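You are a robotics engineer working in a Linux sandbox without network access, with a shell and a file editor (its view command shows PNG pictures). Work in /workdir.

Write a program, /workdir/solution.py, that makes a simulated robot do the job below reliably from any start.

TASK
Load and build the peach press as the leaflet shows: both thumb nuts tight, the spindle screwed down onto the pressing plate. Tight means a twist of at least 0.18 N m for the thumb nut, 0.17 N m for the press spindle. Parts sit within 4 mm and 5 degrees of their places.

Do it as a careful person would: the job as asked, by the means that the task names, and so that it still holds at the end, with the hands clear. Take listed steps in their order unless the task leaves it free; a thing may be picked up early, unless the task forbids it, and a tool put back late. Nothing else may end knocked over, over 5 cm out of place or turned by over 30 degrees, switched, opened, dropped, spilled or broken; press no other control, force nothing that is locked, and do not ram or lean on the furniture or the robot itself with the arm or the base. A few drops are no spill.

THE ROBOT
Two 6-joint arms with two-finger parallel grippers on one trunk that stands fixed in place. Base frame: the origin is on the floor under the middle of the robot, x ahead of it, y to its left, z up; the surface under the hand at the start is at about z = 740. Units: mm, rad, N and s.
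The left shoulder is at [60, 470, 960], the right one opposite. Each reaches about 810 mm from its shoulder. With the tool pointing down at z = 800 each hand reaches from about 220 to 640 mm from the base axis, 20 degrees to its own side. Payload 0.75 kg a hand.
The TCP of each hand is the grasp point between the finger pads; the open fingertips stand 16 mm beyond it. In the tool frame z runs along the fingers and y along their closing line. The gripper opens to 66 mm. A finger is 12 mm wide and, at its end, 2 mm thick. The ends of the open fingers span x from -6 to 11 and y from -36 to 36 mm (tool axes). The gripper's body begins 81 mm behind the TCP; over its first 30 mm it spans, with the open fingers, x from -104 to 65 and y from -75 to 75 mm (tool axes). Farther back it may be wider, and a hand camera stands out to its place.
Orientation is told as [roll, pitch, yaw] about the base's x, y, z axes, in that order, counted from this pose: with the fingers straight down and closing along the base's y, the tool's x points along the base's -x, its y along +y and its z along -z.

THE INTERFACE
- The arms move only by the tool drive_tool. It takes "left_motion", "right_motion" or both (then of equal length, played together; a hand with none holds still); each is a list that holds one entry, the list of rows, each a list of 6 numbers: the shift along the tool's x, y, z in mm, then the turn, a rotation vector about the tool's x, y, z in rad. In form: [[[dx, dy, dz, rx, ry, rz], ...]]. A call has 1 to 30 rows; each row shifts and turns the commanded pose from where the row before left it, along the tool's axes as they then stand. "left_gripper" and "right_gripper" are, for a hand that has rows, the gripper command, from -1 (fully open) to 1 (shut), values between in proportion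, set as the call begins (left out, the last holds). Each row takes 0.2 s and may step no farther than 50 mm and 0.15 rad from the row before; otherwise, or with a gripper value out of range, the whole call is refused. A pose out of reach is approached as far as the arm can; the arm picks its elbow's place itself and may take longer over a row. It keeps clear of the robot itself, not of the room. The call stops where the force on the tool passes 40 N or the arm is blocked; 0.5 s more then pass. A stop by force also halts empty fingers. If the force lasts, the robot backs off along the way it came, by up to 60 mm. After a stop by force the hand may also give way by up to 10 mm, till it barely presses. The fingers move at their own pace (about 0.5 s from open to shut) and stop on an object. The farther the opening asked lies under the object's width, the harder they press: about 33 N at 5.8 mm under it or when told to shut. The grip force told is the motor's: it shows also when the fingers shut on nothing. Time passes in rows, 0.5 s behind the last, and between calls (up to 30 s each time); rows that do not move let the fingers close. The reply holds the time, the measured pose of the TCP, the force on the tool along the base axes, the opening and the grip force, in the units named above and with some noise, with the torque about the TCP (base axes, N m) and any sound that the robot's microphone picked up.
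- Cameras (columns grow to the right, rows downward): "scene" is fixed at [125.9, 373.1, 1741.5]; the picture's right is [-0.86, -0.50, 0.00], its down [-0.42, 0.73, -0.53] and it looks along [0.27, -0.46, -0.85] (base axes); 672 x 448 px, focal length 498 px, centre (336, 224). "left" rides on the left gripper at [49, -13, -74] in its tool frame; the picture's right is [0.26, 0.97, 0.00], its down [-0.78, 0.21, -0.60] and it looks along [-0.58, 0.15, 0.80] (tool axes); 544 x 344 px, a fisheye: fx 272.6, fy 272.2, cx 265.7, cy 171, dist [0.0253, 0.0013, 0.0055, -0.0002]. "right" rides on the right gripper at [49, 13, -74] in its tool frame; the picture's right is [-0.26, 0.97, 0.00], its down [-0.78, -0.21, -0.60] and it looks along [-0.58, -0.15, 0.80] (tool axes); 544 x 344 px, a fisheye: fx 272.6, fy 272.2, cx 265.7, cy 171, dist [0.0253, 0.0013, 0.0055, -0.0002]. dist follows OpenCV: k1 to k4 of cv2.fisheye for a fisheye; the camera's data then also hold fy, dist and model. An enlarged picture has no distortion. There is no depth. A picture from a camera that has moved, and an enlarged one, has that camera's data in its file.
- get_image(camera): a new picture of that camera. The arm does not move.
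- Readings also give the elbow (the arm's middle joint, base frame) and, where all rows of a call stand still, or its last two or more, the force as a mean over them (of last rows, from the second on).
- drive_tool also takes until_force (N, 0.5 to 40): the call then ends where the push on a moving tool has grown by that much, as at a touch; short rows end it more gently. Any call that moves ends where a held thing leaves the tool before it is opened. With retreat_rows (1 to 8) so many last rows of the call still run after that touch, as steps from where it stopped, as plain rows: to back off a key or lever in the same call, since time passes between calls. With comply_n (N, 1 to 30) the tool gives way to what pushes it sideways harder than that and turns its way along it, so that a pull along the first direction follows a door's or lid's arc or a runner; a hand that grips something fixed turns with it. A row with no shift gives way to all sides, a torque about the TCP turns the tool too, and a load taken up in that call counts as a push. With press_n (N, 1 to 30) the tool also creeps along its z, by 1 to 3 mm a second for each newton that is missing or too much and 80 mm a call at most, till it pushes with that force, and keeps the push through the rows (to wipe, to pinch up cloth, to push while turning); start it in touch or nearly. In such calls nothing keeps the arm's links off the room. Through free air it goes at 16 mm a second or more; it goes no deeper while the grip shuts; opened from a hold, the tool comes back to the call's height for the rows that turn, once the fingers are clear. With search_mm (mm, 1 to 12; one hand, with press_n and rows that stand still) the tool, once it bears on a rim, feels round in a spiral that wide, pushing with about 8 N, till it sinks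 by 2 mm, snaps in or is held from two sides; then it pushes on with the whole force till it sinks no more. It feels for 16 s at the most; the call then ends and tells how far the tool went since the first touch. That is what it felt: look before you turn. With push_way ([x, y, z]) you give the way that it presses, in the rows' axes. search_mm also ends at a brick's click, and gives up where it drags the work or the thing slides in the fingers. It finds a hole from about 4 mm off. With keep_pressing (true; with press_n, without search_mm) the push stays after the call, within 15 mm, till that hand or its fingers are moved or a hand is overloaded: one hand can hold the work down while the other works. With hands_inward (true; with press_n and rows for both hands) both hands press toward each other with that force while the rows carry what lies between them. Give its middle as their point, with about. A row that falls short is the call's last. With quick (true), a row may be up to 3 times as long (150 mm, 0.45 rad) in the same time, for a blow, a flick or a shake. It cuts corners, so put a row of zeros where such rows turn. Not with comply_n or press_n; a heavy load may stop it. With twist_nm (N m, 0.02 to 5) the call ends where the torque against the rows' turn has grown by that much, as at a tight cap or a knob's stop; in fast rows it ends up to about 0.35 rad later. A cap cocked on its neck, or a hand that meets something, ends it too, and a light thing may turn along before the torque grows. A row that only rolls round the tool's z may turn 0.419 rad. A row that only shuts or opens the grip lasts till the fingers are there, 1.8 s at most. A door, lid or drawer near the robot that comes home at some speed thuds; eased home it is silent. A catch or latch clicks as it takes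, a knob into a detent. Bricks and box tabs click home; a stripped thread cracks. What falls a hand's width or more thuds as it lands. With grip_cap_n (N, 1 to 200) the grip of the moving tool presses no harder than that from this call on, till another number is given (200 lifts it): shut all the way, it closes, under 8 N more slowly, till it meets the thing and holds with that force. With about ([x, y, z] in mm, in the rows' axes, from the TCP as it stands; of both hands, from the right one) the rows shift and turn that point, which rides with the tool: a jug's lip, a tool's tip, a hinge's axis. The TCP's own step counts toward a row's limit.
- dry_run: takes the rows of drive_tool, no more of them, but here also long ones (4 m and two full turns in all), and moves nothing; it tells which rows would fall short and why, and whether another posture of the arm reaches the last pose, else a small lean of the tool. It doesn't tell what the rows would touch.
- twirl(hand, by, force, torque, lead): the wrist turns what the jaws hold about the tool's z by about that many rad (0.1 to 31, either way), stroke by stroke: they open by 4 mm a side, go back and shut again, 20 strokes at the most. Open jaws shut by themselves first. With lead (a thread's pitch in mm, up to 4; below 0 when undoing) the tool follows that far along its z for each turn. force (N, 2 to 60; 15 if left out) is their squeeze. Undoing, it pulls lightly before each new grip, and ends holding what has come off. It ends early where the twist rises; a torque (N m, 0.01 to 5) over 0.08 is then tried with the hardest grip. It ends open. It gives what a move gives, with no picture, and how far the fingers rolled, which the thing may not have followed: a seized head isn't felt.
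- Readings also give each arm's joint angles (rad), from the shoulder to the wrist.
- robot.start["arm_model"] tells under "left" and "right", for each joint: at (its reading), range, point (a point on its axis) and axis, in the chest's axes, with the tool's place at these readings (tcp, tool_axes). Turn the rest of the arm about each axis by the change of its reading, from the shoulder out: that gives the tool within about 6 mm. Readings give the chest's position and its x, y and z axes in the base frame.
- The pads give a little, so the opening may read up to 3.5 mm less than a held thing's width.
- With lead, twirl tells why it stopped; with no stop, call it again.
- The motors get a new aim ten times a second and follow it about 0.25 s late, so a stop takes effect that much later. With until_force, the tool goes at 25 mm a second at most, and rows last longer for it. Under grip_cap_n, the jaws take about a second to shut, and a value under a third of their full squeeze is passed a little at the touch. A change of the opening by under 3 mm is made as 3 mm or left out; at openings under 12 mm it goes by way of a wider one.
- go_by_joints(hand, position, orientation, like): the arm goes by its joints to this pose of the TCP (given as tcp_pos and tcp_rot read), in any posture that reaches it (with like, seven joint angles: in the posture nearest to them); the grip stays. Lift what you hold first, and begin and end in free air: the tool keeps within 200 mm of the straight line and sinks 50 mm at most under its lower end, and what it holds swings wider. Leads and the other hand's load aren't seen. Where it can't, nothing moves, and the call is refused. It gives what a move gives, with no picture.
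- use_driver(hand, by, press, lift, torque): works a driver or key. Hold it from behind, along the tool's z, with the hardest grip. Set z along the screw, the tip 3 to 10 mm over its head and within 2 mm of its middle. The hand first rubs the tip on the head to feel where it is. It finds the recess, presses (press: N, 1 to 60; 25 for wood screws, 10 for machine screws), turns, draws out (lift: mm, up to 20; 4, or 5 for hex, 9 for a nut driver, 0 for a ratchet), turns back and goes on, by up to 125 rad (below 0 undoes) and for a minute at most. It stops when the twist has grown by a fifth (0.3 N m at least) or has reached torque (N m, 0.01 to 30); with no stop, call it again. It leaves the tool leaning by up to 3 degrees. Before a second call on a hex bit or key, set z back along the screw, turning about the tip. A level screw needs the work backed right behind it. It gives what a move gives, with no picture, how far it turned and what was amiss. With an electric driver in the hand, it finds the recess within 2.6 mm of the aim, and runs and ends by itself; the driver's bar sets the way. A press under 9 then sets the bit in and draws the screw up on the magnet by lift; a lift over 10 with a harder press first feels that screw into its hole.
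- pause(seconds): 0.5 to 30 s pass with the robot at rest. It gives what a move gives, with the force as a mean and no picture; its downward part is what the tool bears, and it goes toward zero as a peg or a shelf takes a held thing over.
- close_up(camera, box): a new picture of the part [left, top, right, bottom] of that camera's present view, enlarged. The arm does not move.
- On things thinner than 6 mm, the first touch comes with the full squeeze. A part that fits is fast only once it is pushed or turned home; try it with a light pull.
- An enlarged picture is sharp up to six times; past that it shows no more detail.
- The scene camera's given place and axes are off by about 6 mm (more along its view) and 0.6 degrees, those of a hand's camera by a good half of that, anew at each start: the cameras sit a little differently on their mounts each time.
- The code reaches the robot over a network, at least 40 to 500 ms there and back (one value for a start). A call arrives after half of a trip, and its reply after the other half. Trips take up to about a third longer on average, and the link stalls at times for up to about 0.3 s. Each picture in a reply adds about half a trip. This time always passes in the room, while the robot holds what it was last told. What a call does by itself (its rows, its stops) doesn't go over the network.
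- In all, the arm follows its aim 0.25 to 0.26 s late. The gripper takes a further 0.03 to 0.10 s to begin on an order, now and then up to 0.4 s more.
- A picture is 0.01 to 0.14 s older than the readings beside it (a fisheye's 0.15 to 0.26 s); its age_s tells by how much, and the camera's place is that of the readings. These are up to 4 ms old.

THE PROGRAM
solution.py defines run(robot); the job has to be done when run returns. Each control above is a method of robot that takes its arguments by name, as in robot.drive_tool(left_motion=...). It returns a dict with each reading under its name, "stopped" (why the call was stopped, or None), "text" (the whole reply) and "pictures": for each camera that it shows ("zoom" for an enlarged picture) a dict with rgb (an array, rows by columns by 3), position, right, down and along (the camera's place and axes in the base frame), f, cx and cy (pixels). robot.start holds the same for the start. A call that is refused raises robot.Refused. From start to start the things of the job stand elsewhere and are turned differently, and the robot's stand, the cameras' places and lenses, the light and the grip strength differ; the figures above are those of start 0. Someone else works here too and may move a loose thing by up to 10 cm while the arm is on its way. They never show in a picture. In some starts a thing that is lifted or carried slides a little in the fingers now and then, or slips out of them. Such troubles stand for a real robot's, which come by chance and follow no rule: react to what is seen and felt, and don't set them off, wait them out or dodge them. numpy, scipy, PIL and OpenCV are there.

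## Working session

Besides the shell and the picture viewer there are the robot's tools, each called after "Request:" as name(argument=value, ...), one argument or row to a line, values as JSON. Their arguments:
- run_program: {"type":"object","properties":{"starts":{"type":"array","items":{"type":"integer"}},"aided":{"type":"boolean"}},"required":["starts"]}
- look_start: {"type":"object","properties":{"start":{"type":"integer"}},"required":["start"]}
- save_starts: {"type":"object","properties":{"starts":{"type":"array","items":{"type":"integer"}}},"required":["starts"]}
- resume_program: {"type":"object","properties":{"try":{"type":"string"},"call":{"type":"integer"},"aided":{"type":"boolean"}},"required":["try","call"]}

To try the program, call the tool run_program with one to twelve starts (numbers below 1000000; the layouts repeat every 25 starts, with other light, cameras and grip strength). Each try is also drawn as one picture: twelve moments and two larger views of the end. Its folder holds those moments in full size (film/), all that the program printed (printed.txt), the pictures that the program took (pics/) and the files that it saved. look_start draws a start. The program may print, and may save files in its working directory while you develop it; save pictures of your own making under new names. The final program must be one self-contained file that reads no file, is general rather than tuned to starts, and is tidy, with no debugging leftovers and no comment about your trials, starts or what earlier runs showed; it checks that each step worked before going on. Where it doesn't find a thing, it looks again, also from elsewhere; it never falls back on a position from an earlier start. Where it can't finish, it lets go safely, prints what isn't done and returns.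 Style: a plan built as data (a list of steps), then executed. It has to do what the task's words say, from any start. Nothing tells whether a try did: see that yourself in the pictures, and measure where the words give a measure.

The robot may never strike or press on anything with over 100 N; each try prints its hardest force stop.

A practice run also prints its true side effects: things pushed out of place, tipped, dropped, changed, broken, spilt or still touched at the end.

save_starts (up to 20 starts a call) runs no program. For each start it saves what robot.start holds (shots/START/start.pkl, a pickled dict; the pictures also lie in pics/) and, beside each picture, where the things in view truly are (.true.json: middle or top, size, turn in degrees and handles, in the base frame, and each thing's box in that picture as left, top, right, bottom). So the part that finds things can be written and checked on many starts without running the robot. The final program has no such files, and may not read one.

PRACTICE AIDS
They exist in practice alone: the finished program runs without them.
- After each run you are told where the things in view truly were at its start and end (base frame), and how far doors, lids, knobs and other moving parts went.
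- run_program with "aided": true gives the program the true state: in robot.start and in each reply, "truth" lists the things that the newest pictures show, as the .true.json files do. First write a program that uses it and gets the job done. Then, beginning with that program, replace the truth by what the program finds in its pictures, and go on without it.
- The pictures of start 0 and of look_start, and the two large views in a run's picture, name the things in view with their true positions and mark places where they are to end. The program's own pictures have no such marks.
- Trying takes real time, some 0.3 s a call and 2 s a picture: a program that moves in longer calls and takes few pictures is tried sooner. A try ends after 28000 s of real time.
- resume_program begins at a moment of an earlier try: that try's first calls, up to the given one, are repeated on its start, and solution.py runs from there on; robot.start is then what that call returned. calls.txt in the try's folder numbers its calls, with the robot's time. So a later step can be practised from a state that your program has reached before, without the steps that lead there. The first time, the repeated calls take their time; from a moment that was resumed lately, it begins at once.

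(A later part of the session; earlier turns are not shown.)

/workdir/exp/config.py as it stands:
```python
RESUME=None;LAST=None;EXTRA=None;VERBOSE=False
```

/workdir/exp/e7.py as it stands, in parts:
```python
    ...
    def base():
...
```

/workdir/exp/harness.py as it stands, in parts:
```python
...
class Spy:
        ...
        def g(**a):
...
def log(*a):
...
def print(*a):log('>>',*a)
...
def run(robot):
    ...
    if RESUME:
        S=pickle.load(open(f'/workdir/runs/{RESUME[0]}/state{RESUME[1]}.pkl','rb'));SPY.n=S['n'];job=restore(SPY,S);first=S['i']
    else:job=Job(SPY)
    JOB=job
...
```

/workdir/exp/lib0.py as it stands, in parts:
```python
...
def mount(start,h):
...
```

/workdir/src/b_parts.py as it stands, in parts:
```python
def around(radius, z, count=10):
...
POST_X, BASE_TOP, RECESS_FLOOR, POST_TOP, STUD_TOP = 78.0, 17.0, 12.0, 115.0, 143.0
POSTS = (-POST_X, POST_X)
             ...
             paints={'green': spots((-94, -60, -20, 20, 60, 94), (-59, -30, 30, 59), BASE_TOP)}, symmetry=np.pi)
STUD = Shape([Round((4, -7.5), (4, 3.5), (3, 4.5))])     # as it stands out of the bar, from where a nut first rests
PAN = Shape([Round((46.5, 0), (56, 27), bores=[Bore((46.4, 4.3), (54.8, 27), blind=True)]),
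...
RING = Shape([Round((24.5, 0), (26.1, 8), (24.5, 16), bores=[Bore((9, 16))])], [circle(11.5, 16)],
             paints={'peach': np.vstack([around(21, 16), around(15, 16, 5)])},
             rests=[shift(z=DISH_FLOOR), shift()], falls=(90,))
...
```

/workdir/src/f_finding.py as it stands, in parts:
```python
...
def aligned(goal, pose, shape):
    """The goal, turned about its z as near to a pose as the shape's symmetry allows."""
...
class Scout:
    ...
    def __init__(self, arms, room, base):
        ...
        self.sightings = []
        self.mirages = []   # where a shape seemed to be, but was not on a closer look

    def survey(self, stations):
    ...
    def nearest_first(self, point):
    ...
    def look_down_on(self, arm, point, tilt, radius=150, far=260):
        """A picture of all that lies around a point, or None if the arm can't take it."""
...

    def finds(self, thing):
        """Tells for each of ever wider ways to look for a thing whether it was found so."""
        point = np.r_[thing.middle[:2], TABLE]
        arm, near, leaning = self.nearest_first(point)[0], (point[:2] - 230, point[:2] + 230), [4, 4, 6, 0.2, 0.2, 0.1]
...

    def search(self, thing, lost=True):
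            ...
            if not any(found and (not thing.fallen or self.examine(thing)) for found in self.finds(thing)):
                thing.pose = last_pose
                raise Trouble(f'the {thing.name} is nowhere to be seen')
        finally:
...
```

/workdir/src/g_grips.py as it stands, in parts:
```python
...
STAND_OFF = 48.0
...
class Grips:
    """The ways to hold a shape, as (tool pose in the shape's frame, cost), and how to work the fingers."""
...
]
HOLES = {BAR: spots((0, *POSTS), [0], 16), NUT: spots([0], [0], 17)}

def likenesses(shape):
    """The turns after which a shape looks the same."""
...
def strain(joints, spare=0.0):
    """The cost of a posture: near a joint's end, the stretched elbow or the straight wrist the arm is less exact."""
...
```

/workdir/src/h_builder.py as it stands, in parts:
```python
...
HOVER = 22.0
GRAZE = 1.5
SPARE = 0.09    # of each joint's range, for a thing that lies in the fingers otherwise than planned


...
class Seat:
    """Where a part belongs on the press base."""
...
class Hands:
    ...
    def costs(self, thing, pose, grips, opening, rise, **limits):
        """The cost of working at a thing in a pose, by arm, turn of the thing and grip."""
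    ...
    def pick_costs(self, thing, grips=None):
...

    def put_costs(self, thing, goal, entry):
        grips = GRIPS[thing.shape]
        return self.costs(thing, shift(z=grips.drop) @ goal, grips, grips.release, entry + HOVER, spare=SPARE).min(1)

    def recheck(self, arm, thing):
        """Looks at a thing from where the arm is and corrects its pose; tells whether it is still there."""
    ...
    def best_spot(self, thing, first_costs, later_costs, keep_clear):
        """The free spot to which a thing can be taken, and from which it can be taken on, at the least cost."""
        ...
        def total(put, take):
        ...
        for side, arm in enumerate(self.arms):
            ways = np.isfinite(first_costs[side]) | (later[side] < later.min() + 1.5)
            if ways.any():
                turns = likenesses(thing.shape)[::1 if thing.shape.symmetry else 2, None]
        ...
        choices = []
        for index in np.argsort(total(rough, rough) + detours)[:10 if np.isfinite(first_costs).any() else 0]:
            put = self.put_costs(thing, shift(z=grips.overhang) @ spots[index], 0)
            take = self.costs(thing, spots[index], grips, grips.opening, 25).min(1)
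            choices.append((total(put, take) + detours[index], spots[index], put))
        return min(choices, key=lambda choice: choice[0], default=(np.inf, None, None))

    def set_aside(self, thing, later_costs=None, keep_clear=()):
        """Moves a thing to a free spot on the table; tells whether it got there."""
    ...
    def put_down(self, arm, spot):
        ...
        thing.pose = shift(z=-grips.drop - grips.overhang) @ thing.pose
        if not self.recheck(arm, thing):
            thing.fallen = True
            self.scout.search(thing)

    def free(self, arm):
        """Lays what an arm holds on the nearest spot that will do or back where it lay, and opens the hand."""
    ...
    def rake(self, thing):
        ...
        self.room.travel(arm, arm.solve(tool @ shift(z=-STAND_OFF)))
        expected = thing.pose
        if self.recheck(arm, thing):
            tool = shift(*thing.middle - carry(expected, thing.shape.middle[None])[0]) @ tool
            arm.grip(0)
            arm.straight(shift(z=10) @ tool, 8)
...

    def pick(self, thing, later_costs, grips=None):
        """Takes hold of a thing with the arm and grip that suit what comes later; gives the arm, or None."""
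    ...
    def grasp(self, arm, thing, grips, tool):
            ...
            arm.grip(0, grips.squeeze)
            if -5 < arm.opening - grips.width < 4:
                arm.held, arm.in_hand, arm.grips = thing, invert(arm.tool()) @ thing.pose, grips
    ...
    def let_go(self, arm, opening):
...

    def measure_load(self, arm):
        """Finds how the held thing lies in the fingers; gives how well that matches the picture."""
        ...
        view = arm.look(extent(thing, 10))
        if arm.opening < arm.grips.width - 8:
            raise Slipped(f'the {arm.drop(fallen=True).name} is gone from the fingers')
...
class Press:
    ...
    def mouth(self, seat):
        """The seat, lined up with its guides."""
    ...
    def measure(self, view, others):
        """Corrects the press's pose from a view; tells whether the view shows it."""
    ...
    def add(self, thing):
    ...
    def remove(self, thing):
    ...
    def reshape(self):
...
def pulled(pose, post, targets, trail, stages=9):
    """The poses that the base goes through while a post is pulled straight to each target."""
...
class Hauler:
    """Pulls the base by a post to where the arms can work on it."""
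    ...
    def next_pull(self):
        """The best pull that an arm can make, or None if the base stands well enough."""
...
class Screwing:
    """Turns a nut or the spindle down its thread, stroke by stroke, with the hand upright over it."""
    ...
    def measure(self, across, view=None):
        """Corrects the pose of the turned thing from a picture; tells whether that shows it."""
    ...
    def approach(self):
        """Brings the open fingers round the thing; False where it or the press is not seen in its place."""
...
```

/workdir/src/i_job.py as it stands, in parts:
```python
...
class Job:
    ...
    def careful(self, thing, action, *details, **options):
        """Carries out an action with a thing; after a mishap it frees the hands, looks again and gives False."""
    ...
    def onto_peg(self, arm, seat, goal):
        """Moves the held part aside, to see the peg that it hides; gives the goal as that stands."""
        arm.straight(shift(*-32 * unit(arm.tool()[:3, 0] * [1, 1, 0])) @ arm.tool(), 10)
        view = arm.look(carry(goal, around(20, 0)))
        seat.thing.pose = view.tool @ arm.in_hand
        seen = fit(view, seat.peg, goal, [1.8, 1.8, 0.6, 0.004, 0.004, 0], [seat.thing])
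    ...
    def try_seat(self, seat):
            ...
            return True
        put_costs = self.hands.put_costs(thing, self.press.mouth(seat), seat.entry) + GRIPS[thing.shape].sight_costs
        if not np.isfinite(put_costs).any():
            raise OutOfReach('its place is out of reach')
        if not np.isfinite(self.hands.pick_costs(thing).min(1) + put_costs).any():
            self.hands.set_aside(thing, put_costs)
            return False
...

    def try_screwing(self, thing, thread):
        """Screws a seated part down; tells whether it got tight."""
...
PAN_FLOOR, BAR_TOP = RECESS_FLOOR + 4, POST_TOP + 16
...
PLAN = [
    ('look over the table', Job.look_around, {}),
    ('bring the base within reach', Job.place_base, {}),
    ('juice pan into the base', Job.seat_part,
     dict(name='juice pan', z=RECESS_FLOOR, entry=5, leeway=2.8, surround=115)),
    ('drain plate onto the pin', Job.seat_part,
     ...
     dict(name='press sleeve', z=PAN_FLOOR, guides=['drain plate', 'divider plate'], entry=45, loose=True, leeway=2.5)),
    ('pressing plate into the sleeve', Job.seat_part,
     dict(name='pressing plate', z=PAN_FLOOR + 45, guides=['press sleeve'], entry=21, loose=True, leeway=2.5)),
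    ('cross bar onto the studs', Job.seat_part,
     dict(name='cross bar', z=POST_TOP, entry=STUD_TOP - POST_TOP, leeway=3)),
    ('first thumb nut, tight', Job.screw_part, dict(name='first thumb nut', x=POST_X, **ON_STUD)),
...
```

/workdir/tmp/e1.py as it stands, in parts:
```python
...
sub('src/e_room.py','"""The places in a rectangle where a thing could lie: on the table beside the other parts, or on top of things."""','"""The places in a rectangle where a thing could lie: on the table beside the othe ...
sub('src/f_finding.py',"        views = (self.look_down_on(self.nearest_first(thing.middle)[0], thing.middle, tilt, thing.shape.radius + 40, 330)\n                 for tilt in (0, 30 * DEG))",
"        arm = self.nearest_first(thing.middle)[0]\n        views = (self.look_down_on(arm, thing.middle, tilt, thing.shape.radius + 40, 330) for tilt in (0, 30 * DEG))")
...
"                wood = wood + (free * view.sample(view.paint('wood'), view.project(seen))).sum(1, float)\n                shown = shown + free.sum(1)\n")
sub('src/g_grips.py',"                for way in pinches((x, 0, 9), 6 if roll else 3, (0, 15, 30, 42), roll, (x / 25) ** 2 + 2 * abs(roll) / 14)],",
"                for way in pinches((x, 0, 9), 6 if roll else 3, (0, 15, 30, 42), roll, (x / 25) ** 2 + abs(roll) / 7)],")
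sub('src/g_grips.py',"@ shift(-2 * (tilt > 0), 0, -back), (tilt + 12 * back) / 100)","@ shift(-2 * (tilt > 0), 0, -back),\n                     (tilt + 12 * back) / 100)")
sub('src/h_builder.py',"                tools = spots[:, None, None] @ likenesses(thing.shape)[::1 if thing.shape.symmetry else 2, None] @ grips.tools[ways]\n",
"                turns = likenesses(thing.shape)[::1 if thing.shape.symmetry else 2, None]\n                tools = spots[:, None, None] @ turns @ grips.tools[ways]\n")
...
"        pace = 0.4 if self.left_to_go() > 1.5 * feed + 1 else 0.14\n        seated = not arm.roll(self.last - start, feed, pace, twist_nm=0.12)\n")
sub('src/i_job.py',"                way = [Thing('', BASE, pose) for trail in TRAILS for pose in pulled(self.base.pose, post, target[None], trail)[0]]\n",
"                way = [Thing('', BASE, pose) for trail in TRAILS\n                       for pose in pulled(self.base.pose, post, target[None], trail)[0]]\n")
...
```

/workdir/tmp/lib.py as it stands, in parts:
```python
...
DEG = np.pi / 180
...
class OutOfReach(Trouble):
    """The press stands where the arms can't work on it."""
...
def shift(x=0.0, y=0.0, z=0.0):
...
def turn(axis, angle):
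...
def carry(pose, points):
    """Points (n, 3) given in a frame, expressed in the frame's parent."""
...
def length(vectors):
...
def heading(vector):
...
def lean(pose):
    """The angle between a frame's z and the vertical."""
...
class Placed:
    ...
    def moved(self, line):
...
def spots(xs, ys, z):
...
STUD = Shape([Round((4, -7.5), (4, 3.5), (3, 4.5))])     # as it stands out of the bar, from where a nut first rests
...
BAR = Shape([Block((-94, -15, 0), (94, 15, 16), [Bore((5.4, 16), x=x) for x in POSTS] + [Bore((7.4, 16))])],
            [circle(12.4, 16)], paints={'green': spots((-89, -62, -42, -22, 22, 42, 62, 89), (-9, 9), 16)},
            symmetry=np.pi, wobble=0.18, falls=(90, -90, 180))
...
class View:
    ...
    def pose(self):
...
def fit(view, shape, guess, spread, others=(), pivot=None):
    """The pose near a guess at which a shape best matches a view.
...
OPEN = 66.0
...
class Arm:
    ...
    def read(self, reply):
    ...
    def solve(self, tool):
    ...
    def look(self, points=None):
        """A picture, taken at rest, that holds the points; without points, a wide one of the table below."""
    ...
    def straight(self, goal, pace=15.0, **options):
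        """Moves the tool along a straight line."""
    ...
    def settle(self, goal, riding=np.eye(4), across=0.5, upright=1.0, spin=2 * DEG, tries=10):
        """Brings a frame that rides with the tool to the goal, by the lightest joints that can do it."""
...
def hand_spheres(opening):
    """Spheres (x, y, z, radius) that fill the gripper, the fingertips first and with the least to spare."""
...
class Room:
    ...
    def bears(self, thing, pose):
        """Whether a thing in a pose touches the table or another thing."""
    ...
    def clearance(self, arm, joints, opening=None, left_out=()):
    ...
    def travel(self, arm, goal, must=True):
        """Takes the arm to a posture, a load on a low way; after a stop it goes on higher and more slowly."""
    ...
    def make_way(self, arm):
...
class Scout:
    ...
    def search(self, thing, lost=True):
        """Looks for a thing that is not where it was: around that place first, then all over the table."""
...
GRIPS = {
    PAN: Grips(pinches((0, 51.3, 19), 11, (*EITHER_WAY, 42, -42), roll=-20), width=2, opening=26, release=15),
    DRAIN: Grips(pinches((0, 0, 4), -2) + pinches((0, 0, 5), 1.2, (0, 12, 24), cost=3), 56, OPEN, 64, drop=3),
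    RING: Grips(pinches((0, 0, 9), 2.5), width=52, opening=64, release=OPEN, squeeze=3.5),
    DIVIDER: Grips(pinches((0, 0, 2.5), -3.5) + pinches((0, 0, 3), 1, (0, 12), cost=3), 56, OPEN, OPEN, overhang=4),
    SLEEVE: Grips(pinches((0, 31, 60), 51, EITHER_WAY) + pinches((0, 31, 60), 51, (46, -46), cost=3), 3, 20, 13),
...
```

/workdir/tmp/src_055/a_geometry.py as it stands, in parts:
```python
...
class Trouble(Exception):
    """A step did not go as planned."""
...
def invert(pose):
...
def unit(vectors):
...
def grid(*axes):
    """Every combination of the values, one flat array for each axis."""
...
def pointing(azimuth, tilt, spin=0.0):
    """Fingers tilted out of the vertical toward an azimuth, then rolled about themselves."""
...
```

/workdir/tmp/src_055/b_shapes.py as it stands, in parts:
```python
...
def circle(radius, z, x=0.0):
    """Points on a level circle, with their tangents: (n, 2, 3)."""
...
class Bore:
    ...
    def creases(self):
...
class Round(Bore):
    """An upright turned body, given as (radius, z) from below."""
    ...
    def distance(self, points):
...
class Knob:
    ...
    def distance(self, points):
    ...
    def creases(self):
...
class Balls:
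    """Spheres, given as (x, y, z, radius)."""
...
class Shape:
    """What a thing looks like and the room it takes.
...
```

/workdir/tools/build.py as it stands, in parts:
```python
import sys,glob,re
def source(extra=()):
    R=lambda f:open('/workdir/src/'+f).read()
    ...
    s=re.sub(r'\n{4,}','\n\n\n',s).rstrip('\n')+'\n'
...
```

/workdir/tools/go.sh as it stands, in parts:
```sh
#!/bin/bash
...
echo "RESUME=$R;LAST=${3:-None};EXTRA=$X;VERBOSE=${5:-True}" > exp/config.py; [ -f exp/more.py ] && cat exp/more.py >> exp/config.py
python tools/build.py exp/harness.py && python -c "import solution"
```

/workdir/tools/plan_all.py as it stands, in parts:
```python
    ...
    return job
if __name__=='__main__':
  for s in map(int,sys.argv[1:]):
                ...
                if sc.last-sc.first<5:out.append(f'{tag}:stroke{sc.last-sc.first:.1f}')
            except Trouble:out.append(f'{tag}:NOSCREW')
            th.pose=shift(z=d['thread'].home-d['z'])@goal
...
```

```bash
cd /workdir && cat > tmp/barstat.py <<'E'
import glob,re,numpy as np
num=lambda s:np.array(list(map(float,s.split())))
for d in sorted(glob.glob('runs/04[6-9]_*')+glob.glob('runs/05[146]_*')):
    try:L=open(d+'/log.txt').read().split('== 9 cross')[1].split('== 10')[0].split('\n')
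    except Exception:continue
    bar=None;yaw=None;last=None;out=[]
    for l in L:
        m=re.search(r'bar\((-?\d+),(-?\d+),(\d+),(-?\d+),(\d+)\)',l)
        if m and int(m[3])>890:yaw=np.radians(int(m[4]))
        m=re.search(r'measure_load BAR.*truth \[(.*?)\]',l)
        if m:bar=num(m[1]);n=int(l[1:].split()[0])
        m=re.search(r'measure PRESS e(\S+) p\S+ s(\S+) moved \[(.*?)\] \[(.*?)\] truth \[(.*?)\]',l)
        if m and bar is not None and yaw is not None and int(l[1:].split()[0])-n<=4:
            e=num(m[5])-bar;c,s=np.cos(yaw),np.sin(yaw);last=f'({c*e[0]+s*e[1]:.1f},{-s*e[0]+c*e[1]:.1f},{e[2]:.1f})'
        if 'does not go down' in l:out.append(f'{last}JAM');last=None
        if 'is_seated' in l and last:out.append(last);last=None
    print(d[5:].replace('_start','/'),*out,end='; ')
E
python tmp/barstat.py; echo; sed -n '/== 9 cross/,/== 10/p' runs/056_start51/log.txt | grep -v "examine" | cut -c1-150 | head -22; awk '$1>=706 && $1<=728' runs/056_start51/trace.txt | cut -c1-120 | awk '{print $1,$4,$6,$7,$8,$16,$17,$18}' | tr '\n' ';'
```

```text
046/1 (1.4,-1.0,-0.1); 046/10; 046/3 (0.8,1.0,1.7); 046/4 (-0.5,0.1,1.3); 046/5 (0.1,-0.1,1.1); 046/6 (0.8,-1.0,-0.3); 046/7 (0.9,-1.4,2.2); 049/11 (2.0,-0.8,1.1)JAM (-0.3,0.0,1.0); 049/12 (-1.6,-0.4,0.3); 049/13 (0.4,0.0,-0.9); 049/14 (-0.3,0.5,1.6); 049/15 (0.6,1.7,2.1); 049/16 (-0.3,-0.6,1.4); 049/17 (-2.4,0.6,0.7)JAM (0.5,-0.2,1.3); 049/19 (0.8,-0.6,-0.2); 051/1 (3.1,-1.5,0.3); 051/11 (1.0,-1.3,1.0); 051/12 (0.8,-0.1,1.4); 051/15 (0.2,0.9,1.2); 051/17 (2.1,-1.1,1.7); 051/18 (1.2,1.6,2.2) (-0.9,0.2,0.8); 051/19 (-0.6,-1.3,0.1); 051/8 (-1.1,0.4,0.4); 054/25 (-0.4,0.7,-0.8); 054/28 (0.8,0.5,0.5); 054/29 (0.8,0.4,0.4); 054/30 (-0.1,-1.3,1.0); 054/31 (0.8,-0.5,0.8); 054/32 (-1.2,-0.5,2.3); 054/43 (-0.1,0.4,1.3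); 054/52 (-0.2,-0.6,-0.2); 056/51 (-2.9,-1.0,1.0)JAM (-1.7,-1.6,0.8); 056/59 (2.2,-0.0,0.5); 056/60 (0.7,0.1,1.5); 056/63 (-0.4,-0.8,-0.3); 056/64 (1.2,-1.7,2.5)JAM; 056/66 (-0.2,0.5,0.4); 056/69 (-0.3,0.3,1.7); 
[671 1179s 1174] == 9 cross bar onto the studs
[678 1194s 1184]   recheck BAR e0.90 p1.00 s0.86 moved [-0.2  0.2  0.5] [0.9 0.4 0. ] truth [-3.9 -0.7  0.5]
[690 1212s 1195]   grip right 29.6 32.6 tilt 1 q [0.44, 0.54, 1.89, -0.04, 0.68, -1.14]
[694 1219s 1203]   ~ look bar(344,-113,907,76,1)
[694 1219s 1203]   measure_load BAR e0.84 p1.00 s0.62 moved [-0.2 -0.2  0.3] [-0.3 -0.3 -0.1] truth [-2.4  0.3  0.4]
[694 1219s 1204]   measure_load BAR e0.84 p1.00 s0.62 moved [-0.2 -0.2  0.3] [-0.4 -0.3 -0.1] truth [-2.5  0.2  0.4]
[696 1222s 1207]   ~ look bar(345,-113,908,76,1)
[696 1222s 1207]   measure PRESS e0.72 p0.58 s0.19 moved [0.2 0.1 1. ] [ 0.3  0.3 -0.2] truth [-2.8 -1.1  1.5]
[699 1226s 1212]   ~ look bar(345,-111,909,75,1)
[699 1226s 1212]   measure_load BAR e0.82 p1.00 s0.62 moved [ 0. -0. -0.] [-0.1 -0.   0. ] truth [-2.7  0.9 -0.5]
[699 1226s 1212]   measure_load BAR e0.82 p1.00 s0.62 moved [ 0.1 -0.1 -0.1] [-0.4 -0.   0. ] truth [-2.6  1.  -0.5]
[701 1228s 1215]   ~ look bar(345,-110,909,75,1)
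[701 1228s 1215]   measure PRESS e0.76 p0.67 s0.20 moved [-0.4 -0.1  0. ] [ 0.7  0.  -0.1] truth [-2.4 -2.1  0.5]
[725 1262s 1291] >> cross bar: it does not go down, trying again
[727 1266s 1308] !! drive_tool ['stopped in row 4 (right hand): the held thing left the tool; the commanded pose is now the measured one']
[727 1266s 1308] >> cross bar: the cross bar slipped out of the fingers
[729 1269s 1310] >> cross bar: looking for it again
[735 1277s 1315]   ~ look base(342,-114,811,-104,0) pan(343,-115,765,-154,0) drain(343,-115,760,-36,0) sleeve(344,-116,789,105,0) ring1(341,-117,793,-
[751 1319s 1350]   recheck BAR e0.78 p1.00 s0.86 moved [ 2.1 -0.5 -6.2] [-0.  -0.2  0.1] truth [-2.3  1.3 -1.1]
[768 1344s 1363]   grip right 29.6 32.8 tilt 1 q [0.93, 0.43, 1.59, -0.05, 1.09, -0.41]
[773 1351s 1378]   ~ look bar(348,-109,916,75,0)
[773 1351s 1379]   measure_load BAR e0.85 p1.00 s0.56 moved [-0.1  0.  -3.8] [ 0.4  0.7 -0.2] truth [-3.  -0.2  0.5]
706 settle<lower<set_in [347.9, -105.3, 902.8] [2, 3, -1];707 settle<lower<set_in [347.9, -105.4, 902.7] [2, 3, -2];708 settle<lower<set_in [346.7, -104.3, 902.7] [0, 2, -2];709 settle<lower<set_in [347.2, -104.6, 902.5] [2, 5, 0];710 settle<lower<set_in [347.9, -105.7, 902.4] [-1, -2, -3];711 settle<lower<set_in [348.0, -105.7, 902.4] [-1, -2, -4];712 settle<lower<set_in [348.0, -105.6, 902.6] [-1, -1, -3];713 settle<lower<set_in [347.3, -104.9, 902.6] [0, 0, -2];714 settle<lower<set_in [348.1, -103.6, 902.6] [3, 4, 0];715 settle<lower<set_in [347.5, -103.7, 898.3] [4, 6, 2];716 settle<lower<set_in [347.5, -103.7, 898.2] [4, 7, 2];717 settle<lower<set_in [347.2, -103.8, 896.6] [2, 8, 3];718 settle<lower<set_in [347.3, -103.8, 896.2] [3, 9, 4];719 settle<lower<set_in [347.3, -103.6, 893.8] [5, 8, 6];720 settle<lower<set_in [347.3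, -103.2, 891.2] [-2, 2, 2];721 settle<lower<set_in [347.4, -103.1, 891.1] [-3, 1, 5];722 settle<lower<set_in [347.5, -103.1, 891.0] [0, 7, 14];723 settle<lower<set_in [347.6, -103.1, 890.9] [-3, 4, 13];724 settle<lower<set_in [347.6, -103.1, 890.9] [-5, 0, 10];725 settle<lower<set_in [347.6, -103.1, 890.8] [-2, 4, 16];726 follow<straight<set_in [343.8, -109.8, 897.3] [-7, -8, -28];727 follow<travel<hover [343.7, -111.3, 915.7] [1, 3, 1];728 grip<free<careful [380.7, 473.6, 1081.8] [2, 0, 0];
```

```bash
cd /workdir && cat > tmp/e2.py <<'E'
import sys;sys.path.insert(0,'tools')
from ed import sub
H='src/h_builder.py';J='src/i_job.py';F='src/f_finding.py'
sub(H,"""    def put_costs(self, thing, goal, entry):
        grips = GRIPS[thing.shape]
        return self.costs(thing, shift(z=grips.drop) @ goal, grips, grips.release, entry + HOVER, spare=SPARE).min(1)""",
"""    def put_costs(self, thing, goal, entry, spare=SPARE):
        grips = GRIPS[thing.shape]
        return self.costs(thing, shift(z=grips.drop) @ goal, grips, grips.release, entry + HOVER, spare=spare).min(1)""")
sub(H,"""        for index in np.argsort(total(rough, rough) + detours)[:10 if np.isfinite(first_costs).any() else 0]:
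""","""        estimates = total(rough, rough) + detours
        for index in np.argsort(estimates)[:np.isfinite(estimates).sum()]:
""")
sub(H,"""            choices.append((total(put, take) + detours[index], spots[index], put))
""","""            choices.append((total(put, take) + detours[index], spots[index], put))
            if len(choices) >= 60 or sum(np.isfinite(choice[0]) for choice in choices) >= 8:
                break
""")
sub(H,"            if -5 < arm.opening - grips.width < 4:","            if max(grips.width - 5, EMPTY) < arm.opening < grips.width + 4:")
sub(H,"        if arm.opening < arm.grips.width - 8:","        if arm.opening < max(arm.grips.width - 8, EMPTY):")
sub(H,"GRAZE = 1.5\n","GRAZE = 1.5\nEMPTY = 0.5     # fingers that shut farther than this hold nothing\n")
sub(J,"""        put_costs = self.hands.put_costs(thing, self.press.mouth(seat), seat.entry) + GRIPS[thing.shape].sight_costs
        if not np.isfinite(put_costs).any():
            raise OutOfReach('its place is out of reach')
        if not np.isfinite(self.hands.pick_costs(thing).min(1) + put_costs).any():
""","""        pick_costs, sight_costs = self.hands.pick_costs(thing).min(1), GRIPS[thing.shape].sight_costs
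        for spare in (SPARE, 0.01):
            put_costs = self.hands.put_costs(thing, self.press.mouth(seat), seat.entry, spare) + sight_costs
            direct = np.isfinite(pick_costs + put_costs).any()
            if direct or np.isfinite(self.hands.best_spot(thing, pick_costs, put_costs, ())[0]):
                break
        if not np.isfinite(put_costs).any():
            raise OutOfReach('its place is out of reach')
        if not direct:
""")
E
python tmp/e2.py; grep -n "best_spot" src/*.py; python tmp/t58.py | grep -v "|" | grep -v "^ \|^put\|^pick\|^0"
cat > tools/plan_mc.py <<'E'
# feasibility of the plan when the base ends up somewhat off the planned place
exec(open('/workdir/tools/plan_all.py').read().split("if __name__")[0])
import copy
for s in map(int,sys.argv[1:]):
  rng=np.random.default_rng(s)
  for rep in range(5):
    job=make(s);h=Hauler(job.hands,job.base);out=[];n=0
    for _ in range(6):
        p=h.next_pull()
        if p is None:break
        post,target,things,arm,wrist=p;n+=1
        far=length(target-carry(job.base.pose,np.array([[post,0,0]]))[0,:2])
        job.base.pose=pulled(job.base.pose,post,target[None]+rng.normal(size=2)*min(12,far/8),rng.uniform(120,450))[0,-1]
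        for t in things:
            c,spot,_=job.hands.best_spot(t,job.hands.pick_costs(t).min(1),np.zeros((2,len(GRIPS[t.shape].tools))),())
            if spot is not None:t.pose=spot
    if rep and not n:
        job.base.pose=shift(*rng.normal(size=2)*15)@job.base.pose@turn('z',rng.uniform(0,3.14))
        if h.next_pull():continue
    for title,action,d in PLAN[2:-1]:
        if 'z' not in d:continue
        th=job.named[d['name']];seat=Seat(th,d['z'],d.get('x',0),[job.named[o] for o in d.get('guides',())],d.get('entry',0));g=GRIPS[th.shape]
        goal=job.press.mouth(seat);tag=th.name.split()[0][:3]+th.name.split()[-1][:3]
        if th not in job.room.things:job.room.things.append(th)
        else:
            pk=job.hands.pick_costs(th).min(1)
            if not np.isfinite(pk).any():out.append(tag+':nopick')
            else:
              for sp in (SPARE,0.01):
                put=job.hands.put_costs(th,goal,seat.entry,sp)+g.sight_costs
                if np.isfinite(pk+put).any():
                    if sp<SPARE:out.append(tag+':tight')
                    break
                if np.isfinite(job.hands.best_spot(th,pk,put,())[0]):out.append(tag+':relay'+'T'*(sp<SPARE));break
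              else:out.append(tag+':NONE'+('' if np.isfinite(put).any() else '-noput'))
        th.pose=goal
        if d.get('thread'):
            try:Screwing(job.hands,job.press,th,d['thread'])
            except Trouble:out.append(f'{tag}:NOSCREW')
            th.pose=shift(z=d['thread'].home-d['z'])@goal
        job.press.add(th)
    print(s,job.base.pose[:2,3].round(),round(heading(job.base.pose[:3,0])/DEG),*out,flush=True)
E
nproc; (export OMP_NUM_THREADS=1; seq 0 19 | xargs -P $(nproc) -n 1 timeout 560 python tools/plan_mc.py > tmp/mc.txt 2>&1); wc -l tmp/mc.txt; grep -o "[a-z]*:[A-Za-z-]*" tmp/mc.txt | sort | uniq -c | tr '\n' ' '; grep "NO\|Error" tmp/mc.txt
```

```text
src/h_builder.py:79:    def best_spot(self, thing, first_costs, later_costs, keep_clear):
src/h_builder.py:110:        cost, spot, put_costs = self.best_spot(thing, self.pick_costs(thing).min(1), later_costs, keep_clear)
src/h_builder.py:122:                _, spot, put_costs = self.best_spot(thing, first_costs, later_costs, keep_clear)
src/i_job.py:153:            if direct or np.isfinite(self.hands.best_spot(thing, pick_costs, put_costs, ())[0]):
drain plate [600.35 317.   763.8 ] [394.88 -76.61] 137.51488793080307 268.0
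inf None
117
divider plate [605.98 401.58 763.  ] [394.83 -75.63] 136.9321773655032 268.0
inf [438.  68.]
117
2
Still running in the background as job /tmp/bash_jobs.1000/80eb5e9792ab (pid 29350).
```

```bash
cd /workdir && kill -- -$(cat /tmp/bash_jobs.1000/80eb5e9792ab/pid); cat tmp/mc.txt | head -40; sed -n 1,34p src/f_finding.py; grep -n "class Balls" -A14 src/b_shapes.py; grep -n "class Thing" -A50 src/*.py | cut -d- -f3- | head -60
```

```text
0 [ 403. -107.] -39 drapla:relay divpla:relay prespi:relay
0 [397. -90.] -31 drapla:relay prespi:relay
0 [ 390. -110.] -15 drapla:relay prespi:relay
0 [ 400. -112.] -44 drapla:relay divpla:relay prespi:relay
0 [ 394. -102.] -21 drapla:relay prespi:relay
1 [347. -90.] -159
1 [342. -89.] -152
1 [331. -75.] -138
1 [341. -74.] -152
1 [336. -80.] -129
2 [319. -50.] 147
2 [310. -32.] 149
2 [319. -21.] 158
2 [318. -45.] 153
2 [316. -39.] 147
3 [ 375. -105.] -73 drapla:relay divpla:relay
3 [ 366. -112.] 5
3 [ 345. -108.] 59
4 [322. -98.] 177
4 [ 338. -112.] 180
4 [322. -95.] 177
4 [333. -94.] 176
4 [334. -91.] 176
5 [ 296. -122.] 47
5 [312. -95.] 45
5 [ 295. -112.] 51
5 [ 320. -101.] 51
5 [299. -94.] 42
6 [384.  97.] 33 firnut:relay
6 [373.  83.] 29 firnut:relay
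6 [365. -82.] -19
6 [378. -59.] -27
6 [350. -79.] -22
7 [409. -98.] 172 drapla:relay
7 [ 406. -100.] 172 drapla:relay
7 [410. -95.] 168 drapla:relay
7 [ 411. -103.] 171 drapla:relay
7 [403. -99.] 169 drapla:relay
8 [ 378. -107.] 137 drapla:relay divpla:relay
8 [382. -94.] 143 drapla:relay

# ---------------------------------------------------------------- finding things

SURVEYS = [[(380, 430, -8), (520, 400, 15), (480, 150, 20), (380, 150, -8)],
           [(340, 280, -14), (450, 520, 8), (580, 470, 28), (540, 260, 28), (420, 100, 12)],
           [(310, 480, -16), (440, 300, 0), (500, 200, 24), (340, 140, -14)]]
WHOLE_TABLE = (130, -820), (1020, 680)
LOADS = {DISH: (RING,), BOARD: (DRAIN, DIVIDER, PRESSER)}
SIGHTING_NOISE = np.array([0.4, 0.4, 0.4, 0.1 * DEG, 0.1 * DEG, 0.1 * DEG])


def doubt(shape, across, wobble=None):
    """The spread for a fit of a lying thing whose place is known to about `across` mm."""
    wobble = shape.wobble if wobble is None else wobble
    turned = across / shape.radius if shape.symmetry or wobble > 0.02 else 0
    return [across, across, 0.7 + 40 * wobble, wobble, wobble, min(turned, 0.2)]


def extent(thing, margin):
    """Points around a thing, for a picture to hold."""
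    points = carry(thing.pose, thing.shape.creases[::3, 0])
    return points + margin * unit(points - thing.middle)


def on_table(pose):
    return shift(*pose[:2, 3], TABLE) @ turn('z', heading(pose[:3, 0]))


def aligned(goal, pose, shape):
    """The goal, turned about its z as near to a pose as the shape's symmetry allows."""
    relative = invert(goal) @ pose
    angle = np.arctan2(relative[1, 0] - relative[0, 1], relative[0, 0] + relative[1, 1])
    return goal @ turn('z', angle - wrap(angle, shape.symmetry) if shape.symmetry else angle)

110:class Balls:
111-    """Spheres, given as (x, y, z, radius)."""
112-    bores = ()
113-
114-    def __init__(self, spheres):
115-        self.spheres = spheres
116-
117-    def distance(self, points):
118-        return (length(points[..., None, :] - self.spheres[:, :3]) - self.spheres[:, 3]).min(-1)
119-
120-    def creases(self):
121-        return [circle(radius, z, x) + [[0, y, 0], [0, 0, 0]] for x, y, z, radius in self.spheres]
122-
123-
124-class Placed:
src/b_shapes.py:206:class Thing:
    name: str
    shape: Shape
    pose: np.ndarray = None
    seen_from: np.ndarray = None
    merit: float = 0.0
    fallen: bool = False

    @property
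    def looks(self):
        """Its shape for a search: after a fall it may show no colour but its first."""
        return replace(self.shape, paints=dict(list(self.shape.paints.items())[:1])) if self.fallen else self.shape

    @property
    def rests(self):
        return self.shape.all_rests if self.fallen else self.shape.rests

    @property
    def bare_rests(self):
        """The rests in which it touches the very surface that it lies on."""
        return [rest for rest in self.rests if carry(rest, self.shape.creases[:, 0])[:, 2].min() < 2]

    @property
    def middle(self):
        return carry(self.pose, self.shape.middle[None])[0]

    def distance(self, points):
        return self.shape.distance(carry(invert(self.pose), points))

    def hides(self, points, eye):
        ways = unit(points - eye)
        near = length(np.cross(self.middle - eye, ways)) < self.shape.radius
        near &= length(points - eye) > length(self.middle - eye) - self.shape.radius
        if near.any():
            frame = invert(self.pose)
            near[near] = self.shape.hides(carry(frame, points[near]), carry(frame, eye[None])[0], 1.0)
        return near


def gap_to(things, points, reach):
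    """How far each point is from the nearest of the things, as far as that is within `reach`."""
    least = np.full(points.shape[:-1], np.inf)
    for thing in things:
        near = length(points - thing.middle) < thing.shape.radius + reach
        if near.any():
            least[near] = np.minimum(least[near], thing.distance(points[near]))
    return least


#SHAPES
```

```bash
cd /workdir && grep -n "^class Round" -A12 src/b_shapes.py; grep -n "^def circle" -A4 src/*.py;  grep -n "^def grid" -A4 src/*.py; grep -n "^def spots" -A4 src/*.py; grep -n "^def shift" -A6 src/*.py; grep -n "^def fit(" -A14 src/c_vision.py; grep -n "^class Fit" -A18 src/c_vision.py
```

```text
41:class Round(Bore):
42-    """An upright turned body, given as (radius, z) from below."""
43-
44-    def __init__(self, *profile, x=0.0, bores=()):
45-        super().__init__(*profile, x=x)
46-        self.bores = bores
47-
48-    def distance(self, points):
49-        z = points[..., 2]
50-        return corner_distance(self.outside(points), np.maximum(self.heights[0] - z, z - self.heights[-1]))
51-
52-    def flanks(self, eye):
53-        """The lines along which the wall turns away from the eye."""
src/b_shapes.py:4:def circle(radius, z, x=0.0):
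src/b_shapes.py-5-    """Points on a level circle, with their tangents: (n, 2, 3)."""
src/b_shapes.py-6-    angle = np.linspace(0, 2 * np.pi, int(np.clip(2 * radius, 14, 56)), endpoint=False)
src/b_shapes.py-7-    cos, sin, zero = np.cos(angle), np.sin(angle), 0 * angle
src/b_shapes.py-8-    return np.stack([np.c_[x + radius * cos, radius * sin, z + zero], np.c_[-sin, cos, zero]], 1)
src/a_geometry.py:95:def grid(*axes):
src/a_geometry.py-96-    """Every combination of the values, one flat array for each axis."""
src/a_geometry.py-97-    return [values.ravel() for values in np.meshgrid(*axes, indexing='ij')]
src/a_geometry.py-98-
src/a_geometry.py-99-
src/b_parts.py:6:def spots(xs, ys, z):
src/b_parts.py-7-    return np.array(grid(xs, ys, [z]), float).T
src/b_parts.py-8-
src/b_parts.py-9-
src/b_parts.py-10-POST_X, BASE_TOP, RECESS_FLOOR, POST_TOP, STUD_TOP = 78.0, 17.0, 12.0, 115.0, 143.0
src/a_geometry.py:37:def shift(x=0.0, y=0.0, z=0.0):
src/a_geometry.py-38-    offset = np.stack(np.broadcast_arrays(x, y, z), -1)
src/a_geometry.py-39-    pose = np.tile(np.eye(4), offset.shape[:-1] + (1, 1))
src/a_geometry.py-40-    pose[..., :3, 3] = offset
src/a_geometry.py-41-    return pose
src/a_geometry.py-42-
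src/a_geometry.py-43-
173:def fit(view, shape, guess, spread, others=(), pivot=None):
174-    """The pose near a guess at which a shape best matches a view.
175-
176-    `spread` is the doubt in the guess: three shifts and three turns along the axes of the frame `pivot`,
177-    which by default are the base's axes through the shape's middle.
178-    """
179-    pivot = shift(*carry(guess, shape.middle[None])[0]) if pivot is None else pivot
180-    spinning = 0.1 * np.abs(guess[:3, 2] @ pivot[:3, :3]) * (len(shape.spins) > 1)
181-    spread = np.maximum(np.maximum(spread, 1e-5), np.r_[0, 0, 0, spinning])
182-    return max((fit_from(view, shape, guess @ turn('z', spin * DEG), spread, others, pivot) for spin in shape.spins),
183-               key=lambda found: found.edges)
184-
185-
186-def fit_from(view, shape, guess, spread, others, pivot):
187-    """A random search over ever smaller steps, then a least-squares match of the edges."""
157:class Fit:
158-    pose: np.ndarray
159-    edges: float = 0.0
160-    paint: float = 0.0
161-    share: float = 0.0
162-
163-    @property
164-    def merit(self):
165-        return self.edges * (0.4 + 0.6 * self.paint) * min(1.0, 0.4 + self.share)
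166-
167-    @property
168-    def near_merit(self):
169-        """The merit from close by, where edges tell more and highlights may wash out the colour."""
170-        return self.edges * (0.8 + 0.2 * self.paint) * min(1.0, 0.6 + self.share)
171-
172-
173-def fit(view, shape, guess, spread, others=(), pivot=None):
174-    """The pose near a guess at which a shape best matches a view.
175-
```

```bash
cd /workdir && cat > tmp/e3.py <<'E'
import sys;sys.path.insert(0,'tools')
from ed import sub,cut
H='src/h_builder.py';J='src/i_job.py';F='src/f_finding.py';P='src/b_parts.py';G='src/g_grips.py'
sub(H,"            ways = np.isfinite(first_costs[side]) | (later[side] < later.min() + 1.5)\n",
"            ways = np.isfinite(first_costs[side]) | np.isfinite(later[side]) & (later[side].argsort().argsort() < 24)\n")
sub(P,"STUD = Shape(","STUDS = Shape([Round((4, 0), (4, 27), (3, 28), x=x) for x in POSTS], [circle(8, 0, x) for x in POSTS])\nSTUD = Shape(")
sub(G,"HOLES = {","""# The shut fingertips in the hole of a ring, where they have some play.
POKE = Grips([(shift(z=12.5) @ pointing(0, tilt * DEG, flip) @ shift(-2.5, 0, -16), tilt / 5)
              for tilt in (0, 10) for flip in (0, np.pi)], width=0, opening=0, release=0)
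POKE_PLAY = 1.8
HOLES = {""")
cut(H,"    def pick(self, thing, later_costs, grips=None):","        expected = thing.pose\n        if not self.recheck(arm, thing):\n            self.scout.search(thing)\n            return None",
'''    def approach(self, thing, grips, later_costs):
        """Takes an open hand to a thing, with the arm and the grip that suit what comes later; gives these."""
        costs = self.pick_costs(thing, grips) + later_costs[:, None]
        side, turned, way = np.unravel_index(costs.argmin(), costs.shape)
        arm, grip = self.arms[side], likenesses(thing.shape)[turned] @ grips.tools[way]
        self.room.make_way(arm)
        self.room.travel(arm, arm.solve(thing.pose @ grip @ shift(z=-STAND_OFF)))
        arm.grip(OPEN)
        return arm, grip

    def nudge(self, arm, tool, way):
        """Slides a ring some way, from where the hand stands off the pose in which it pokes the ring."""
        arm.grip(0)
        arm.straight(tool @ shift(z=-12), 8)
        arm.settle(tool @ shift(z=-7), across=0.6, upright=1.5, tries=8)
        arm.settle(tool, across=0.8, upright=0.8, tries=6)
        arm.settle(shift(*way + POKE_PLAY * unit(way)) @ tool, across=0.6, tries=6)
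        self.let_go(arm, 0)

    def pick(self, thing, later_costs, grips=None):
        """Takes hold of a thing; gives the arm, or None."""
        grips = grips or GRIPS[thing.shape]
        arm, grip = self.approach(thing, grips, later_costs)
''')
sub(H,"""        if not self.recheck(arm, thing):
            self.scout.search(thing)
            return None
        tool = aligned""","""        if not self.recheck(arm, thing):
            self.scout.note_miss(thing)
            self.scout.search(thing)
            return None
        tool = aligned""")
sub(H,'''    def measure_load(self, arm):''','''    def peek(self, arm, tops):
        """Shifts the hand for its camera to look past fingers and load down on one of some pegs; gives that one."""
        tools = shift(*grid(np.arange(-120, 121, 8), np.arange(-120, 121, 8))) @ arm.tool()
        tops, eye = np.asarray(tops), arm.mount[:3, 3]
        seen = carry(invert(tools @ arm.mount), tops)
        rays = eye + np.linspace(0.25, 0.95, 24)[:, None, None, None] * (carry(invert(tools), tops) - eye)
        gaps = np.minimum(Balls(hand_spheres(arm.opening)).distance(rays),
                          arm.held.shape.distance(carry(invert(arm.in_hand), rays.reshape(-1, 3))).reshape(24, -1, len(tops)))
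        slant = np.arccos(-unit(tops - (tools @ arm.mount)[:, None, :3, 3])[..., 2])
        costs = (slant / (15 * DEG) + 2 * np.maximum(7 - gaps.min(0), 0)
                 + 20 * (np.abs(seen[..., :2]) > seen[..., 2:] * [0.8, 0.56]).any(-1))
        joints = arm.solve(tools)
        costs += (length(tools[:, :3, 3] - arm.tool()[:3, 3]) / 50 + strain(joints, -0.03))[:, None]
        costs[self.room.clearance(arm, joints) < min(self.room.clearance(arm, arm.joints) - 1, 8)] = np.inf
        place, peg = np.unravel_index(costs.argmin(), costs.shape)
        if np.isfinite(costs.min()):
            arm.straight(tools[place], 12)
        return tops[peg]

    def measure_load(self, arm):''')
sub(J,"""        arm.straight(shift(*-32 * unit(arm.tool()[:3, 0] * [1, 1, 0])) @ arm.tool(), 10)
        view = arm.look(carry(goal, around(20, 0)))
""","""        top = self.hands.peek(arm, carry(goal, spots([peg.x for peg in seat.peg.solids], [0], seat.entry)))
        view = arm.look(top + around(20, -seat.entry / 2))
""")
sub(J,"dict(name='cross bar', z=POST_TOP, entry=STUD_TOP - POST_TOP, leeway=3)","dict(name='cross bar', z=POST_TOP, entry=STUD_TOP - POST_TOP, leeway=3, peg=STUDS)")
sub(J,'''    def try_screwing(self, thing, thread):''','''    def try_centring(self, ring, z):
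        if not np.isfinite(self.hands.pick_costs(ring, POKE)).any():
            raise OutOfReach('the ring is out of reach')
        arm, poke = self.hands.approach(ring, POKE, np.zeros((len(self.arms), 1)))
        for _ in range(5):
            view = arm.look(ring.middle + around(75, -25))
            if not self.press.measure(view, [ring]):
                raise Trouble('the press cannot be made out')
            place = aligned(self.base.pose @ shift(z=z), ring.pose, RING)
            seen = fit(view, RING, place, [2.5, 2.5, 0.4, 0.004, 0.004, 0], [self.base])
            if seen.edges < 0.45:
                raise Trouble(f'the {ring.name} cannot be made out')
            ring.pose, way = seen.pose, (place - seen.pose)[:2, 3]
            if length(way) < 2.4:
                return True
            self.hands.nudge(arm, ring.pose @ poke, way)
        return False

    def centre_ring(self, name, z):
        """Slides the upper ring back to the middle if the sleeve has pushed it aside."""
        ring = self.named[name]
        self.press.remove(ring)
        if not any(self.careful(self.base, self.try_centring, ring, z) for _ in range(2)):
            print(f'{name}: it may be off the middle')
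        self.press.add(ring)

    def try_screwing(self, thing, thread):''')
sub(J,"    ('pressing plate into the sleeve'","    ('upper ring in the middle', Job.centre_ring, dict(name='second peach ring', z=PAN_FLOOR + 29)),\n    ('pressing plate into the sleeve'")
sub(F,"        self.mirages = []   # where a shape seemed to be, but was not on a closer look\n",
"        self.misses = []    # where a hand came for a fallen thing and did not see it\n        self.mirages = []   # where a shape seemed to be, but was not on a closer look\n")
sub(F,'''    def finds(self, thing):
        """Tells for each of ever wider ways to look for a thing whether it was found so."""
''','''    def find_caught(self, thing):
        """Looks for a thing that left the fingers over the press right below, where it may have caught."""
        shape, others = thing.looks, self.room.others(thing)
        if not thing.fallen or self.base.distance(carry(thing.pose, shape.creases[:, 0])).min() > 45:
            return False
        view = self.look_down_on(self.nearest_first(thing.middle)[0], thing.middle, 0, shape.radius + 25, 150)
        guesses = shift(z=[0, -14, -28, -42] if view else []) @ thing.pose
        fits = [fit(view, shape, guess, [4, 4, 5, 0.07, 0.07, 0.07], others) for guess in guesses]
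        fits = [seen for seen in fits if seen.near_merit > 0.66 and self.room.bears(thing, seen.pose)]
        if fits:
            thing.pose, thing.seen_from = max(fits, key=lambda seen: seen.near_merit).pose, view.eye
        return bool(fits)

    def note_miss(self, thing):
        """Takes a place for a mirage when a hand has twice come there in vain."""
        if any(length(thing.middle - place) < 25 for place in self.misses):
            self.mirages.append((thing.shape, thing.middle))
        self.misses += [thing.middle] * thing.fallen

    def finds(self, thing):
        """Tells for each of ever wider ways to look for a thing whether it was found so."""
        yield self.find_caught(thing)
''')
sub(F,"""                thing.pose = last_pose
                raise""","""                thing.pose, self.mirages = last_pose, []
                raise""")
E
python tmp/e3.py; sed -n 26,40p src/b_shapes.py; grep -n "^def carry" -A4 src/a_geometry.py; grep -n "def distance" -A14 src/b_shapes.py | sed -n '/Shape/,$p' | head -5; sed -n '/^class Shape/,/^@dataclass/p' src/b_shapes.py | grep -n "def distance" -A8
```

```text
    def __init__(self, *profile, x=0.0, blind=False):
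        self.radii, self.heights = np.array(profile, float).T
        self.x, self.blind = x, blind

    def outside(self, points):
        return np.hypot(points[..., 0] - self.x, points[..., 1]) - np.interp(points[..., 2], self.heights, self.radii)

    def depth(self, points):
        inside = -self.outside(points)
        return np.minimum(inside, points[..., 2] - self.heights[0]) if self.blind else inside

    def creases(self):
        return [circle(radius, z, self.x) for radius, z in zip(self.radii, self.heights)]


69:def carry(pose, points):
70-    """Points (n, 3) given in a frame, expressed in the frame's parent."""
71-    return points @ np.swapaxes(pose[..., :3, :3], -1, -2) + pose[..., None, :3, 3]
72-
73-
146-class Shape:
147-    """What a thing looks like and the room it takes.
148-
--
165:    def distance(self, points):
20:    def distance(self, points):
21-        return np.minimum.reduce([np.maximum.reduce([solid.distance(points)] + [b.depth(points) for b in solid.bores])
22-                                  for solid in self.solids])
23-
24-    @cached_property
25-    def creases(self):
26-        bodies = self.solids + [bore for solid in self.solids for bore in solid.bores]
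27-        return np.vstack([line for body in bodies for line in body.creases()] + self.marks)
28-
```

```bash
cd /workdir && cat > tmp/e4.py <<'E'
import sys;sys.path.insert(0,'tools')
from ed import sub,cut
H='src/h_builder.py';J='src/i_job.py'
cut(H,"        tops, eye = np.asarray(tops)","        slant = np.arccos","""        eye, seen = arm.mount[:3, 3], carry(invert(tools @ arm.mount), tops)
        rays = eye + np.linspace(0.25, 0.95, 24)[:, None, None, None] * (carry(invert(tools), tops) - eye)
        gaps = np.minimum(Balls(hand_spheres(arm.opening)).distance(rays),
                          arm.held.shape.distance(carry(invert(arm.in_hand), rays)))
""")
sub(J,"            raise OutOfReach('the ring is out of reach')\n","            return False\n")
sub('exp/harness.py',"first=S['i']\n","first=S['i']+(S['i']>8 and RESUME[0]<'057')\n")
E
python tmp/e4.py; cat > tmp/tpeek.py <<'E'
exec(open('/workdir/tools/dev.py').read())
for run in('056_start64','056_start69'):
  job=job_at(run,9);h=job.hands
  for name,seatz,x,entry,peg in(('cross bar',POST_TOP,0,28,STUDS),('first thumb nut',STUD_TOP-4.5,78,4.5,STUD)):
    th=job.named[name];g=GRIPS[th.shape];goal0=job.base.pose@shift(x,0,seatz)
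    c=h.costs(th,goal0,g,g.release,entry+HOVER,spare=SPARE)+g.costs+g.sight_costs;n=0
    for k in np.argsort(c.ravel())[::5 if peg is STUDS else 14][:9]:
        s,t,w=np.unravel_index(k,c.shape)
        if not np.isfinite(c[s,t,w]):break
        arm=job.arms[s];goal=goal0@likenesses(th.shape)[t];arm.held=th;arm.grips=g;arm.in_hand=invert(g.tools[w]);arm.opening=30
        arm.joints=arm.solve(shift(z=entry+HOVER)@goal@g.tools[w]);t0=arm.tool();moved=[]
        arm.straight=lambda tool,p:moved.append(tool)
        T=time.time();top=h.peek(arm,carry(goal,spots([p.x for p in peg.solids],[0],entry)))
        m=moved[0];eye=(m@arm.mount)[:3,3]
        print(name[:5],arm.side[0],'tilt',round((np.pi-lean(t0))/DEG),'x',g.tools[w][0,3].round(),'shift(tool)',(invert(t0)@m)[:2,3].round(),'slant',round(np.arccos(-unit(top-eye)[2])/DEG),'far',length(top-eye).round(),f'{time.time()-T:.1f}s')
        arm.held=None
E
python tmp/tpeek.py
```

```text
cross r tilt 1 x -0.0 shift(tool) [ 54. -35.] slant 16 far 116.0 0.5s
cross r tilt 14 x -1.0 shift(tool) [ 57. -29.] slant 27 far 109.0 0.3s
cross l tilt 29 x -8.0 shift(tool) [33. 31.] slant 21 far 139.0 0.3s
cross l tilt 14 x -1.0 shift(tool) [64. 28.] slant 28 far 116.0 0.3s
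cross r tilt 1 x -25.0 shift(tool) [-77. -29.] slant 15 far 116.0 0.3s
cross r tilt 1 x -25.0 shift(tool) [ 25. -32.] slant 14 far 115.0 0.3s
cross r tilt 14 x -26.0 shift(tool) [ 35. -31.] slant 28 far 111.0 0.3s
cross l tilt 14 x -30.0 shift(tool) [-68.  28.] slant 9 far 127.0 0.3s
cross l tilt 41 x -10.0 shift(tool) [28. 31.] slant 29 far 145.0 0.3s
first r tilt 1 x -0.0 shift(tool) [-32. -11.] slant 9 far 112.0 0.2s
first r tilt 1 x -0.0 shift(tool) [-31. -11.] slant 9 far 112.0 0.2s
first r tilt 1 x -0.0 shift(tool) [-34.  -3.] slant 8 far 113.0 0.2s
first r tilt 1 x -0.0 shift(tool) [-30. -11.] slant 8 far 113.0 0.2s
first l tilt 1 x -0.0 shift(tool) [-16.   9.] slant 14 far 120.0 0.2s
first r tilt 12 x -4.0 shift(tool) [-24. -15.] slant 2 far 120.0 0.2s
first r tilt 12 x -4.0 shift(tool) [-23. -10.] slant 3 far 120.0 0.2s
first l tilt 1 x -0.0 shift(tool) [-25.  14.] slant 10 far 117.0 0.2s
first l tilt 1 x -0.0 shift(tool) [-29.  -1.] slant 9 far 118.0 0.2s
cross l tilt 0 x -0.0 shift(tool) [56. 32.] slant 16 far 123.0 0.5s
cross l tilt 0 x 25.0 shift(tool) [-62.  29.] slant 20 far 126.0 0.4s
cross l tilt 15 x -26.0 shift(tool) [36. 31.] slant 28 far 119.0 0.4s
cross l tilt 14 x -0.0 shift(tool) [53. 20.] slant 13 far 119.0 0.4s
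cross l tilt 20 x -6.0 shift(tool) [52. 31.] slant 1 far 126.0 0.4s
cross l tilt 30 x 21.0 shift(tool) [-48.  33.] slant 45 far 121.0 0.4s
cross r tilt 33 x -10.0 shift(tool) [-88.  26.] slant 13 far 131.0 0.6s
cross l tilt 14 x -25.0 shift(tool) [77. 25.] slant 12 far 119.0 0.4s
cross l tilt 14 x 25.0 shift(tool) [ 62. -28.] slant 9 far 123.0 0.4s
first l tilt 0 x -0.0 shift(tool) [-28.   6.] slant 10 far 120.0 0.2s
first l tilt 0 x -0.0 shift(tool) [-31.   8.] slant 9 far 119.0 0.2s
first l tilt 0 x -0.0 shift(tool) [-33.   9.] slant 8 far 119.0 0.2s
first l tilt 12 x 0.0 shift(tool) [-24.   5.] slant 20 far 115.0 0.2s
first l tilt 12 x -4.0 shift(tool) [-27.   9.] slant 1 far 127.0 0.2s
first l tilt 12 x 0.0 shift(tool) [-22.   0.] slant 21 far 116.0 0.2s
first l tilt 24 x -6.0 shift(tool) [-26.   6.] slant 9 far 133.0 0.2s
first l tilt 24 x -6.0 shift(tool) [-17.  17.] slant 5 far 132.0 0.2s
first l tilt 34 x -7.0 shift(tool) [23. -9.] slant 11 far 134.0 0.2s
```

```bash
cd /workdir && tools/go.sh 056_start69 8 10 - False
```

```text
resume call 417
```

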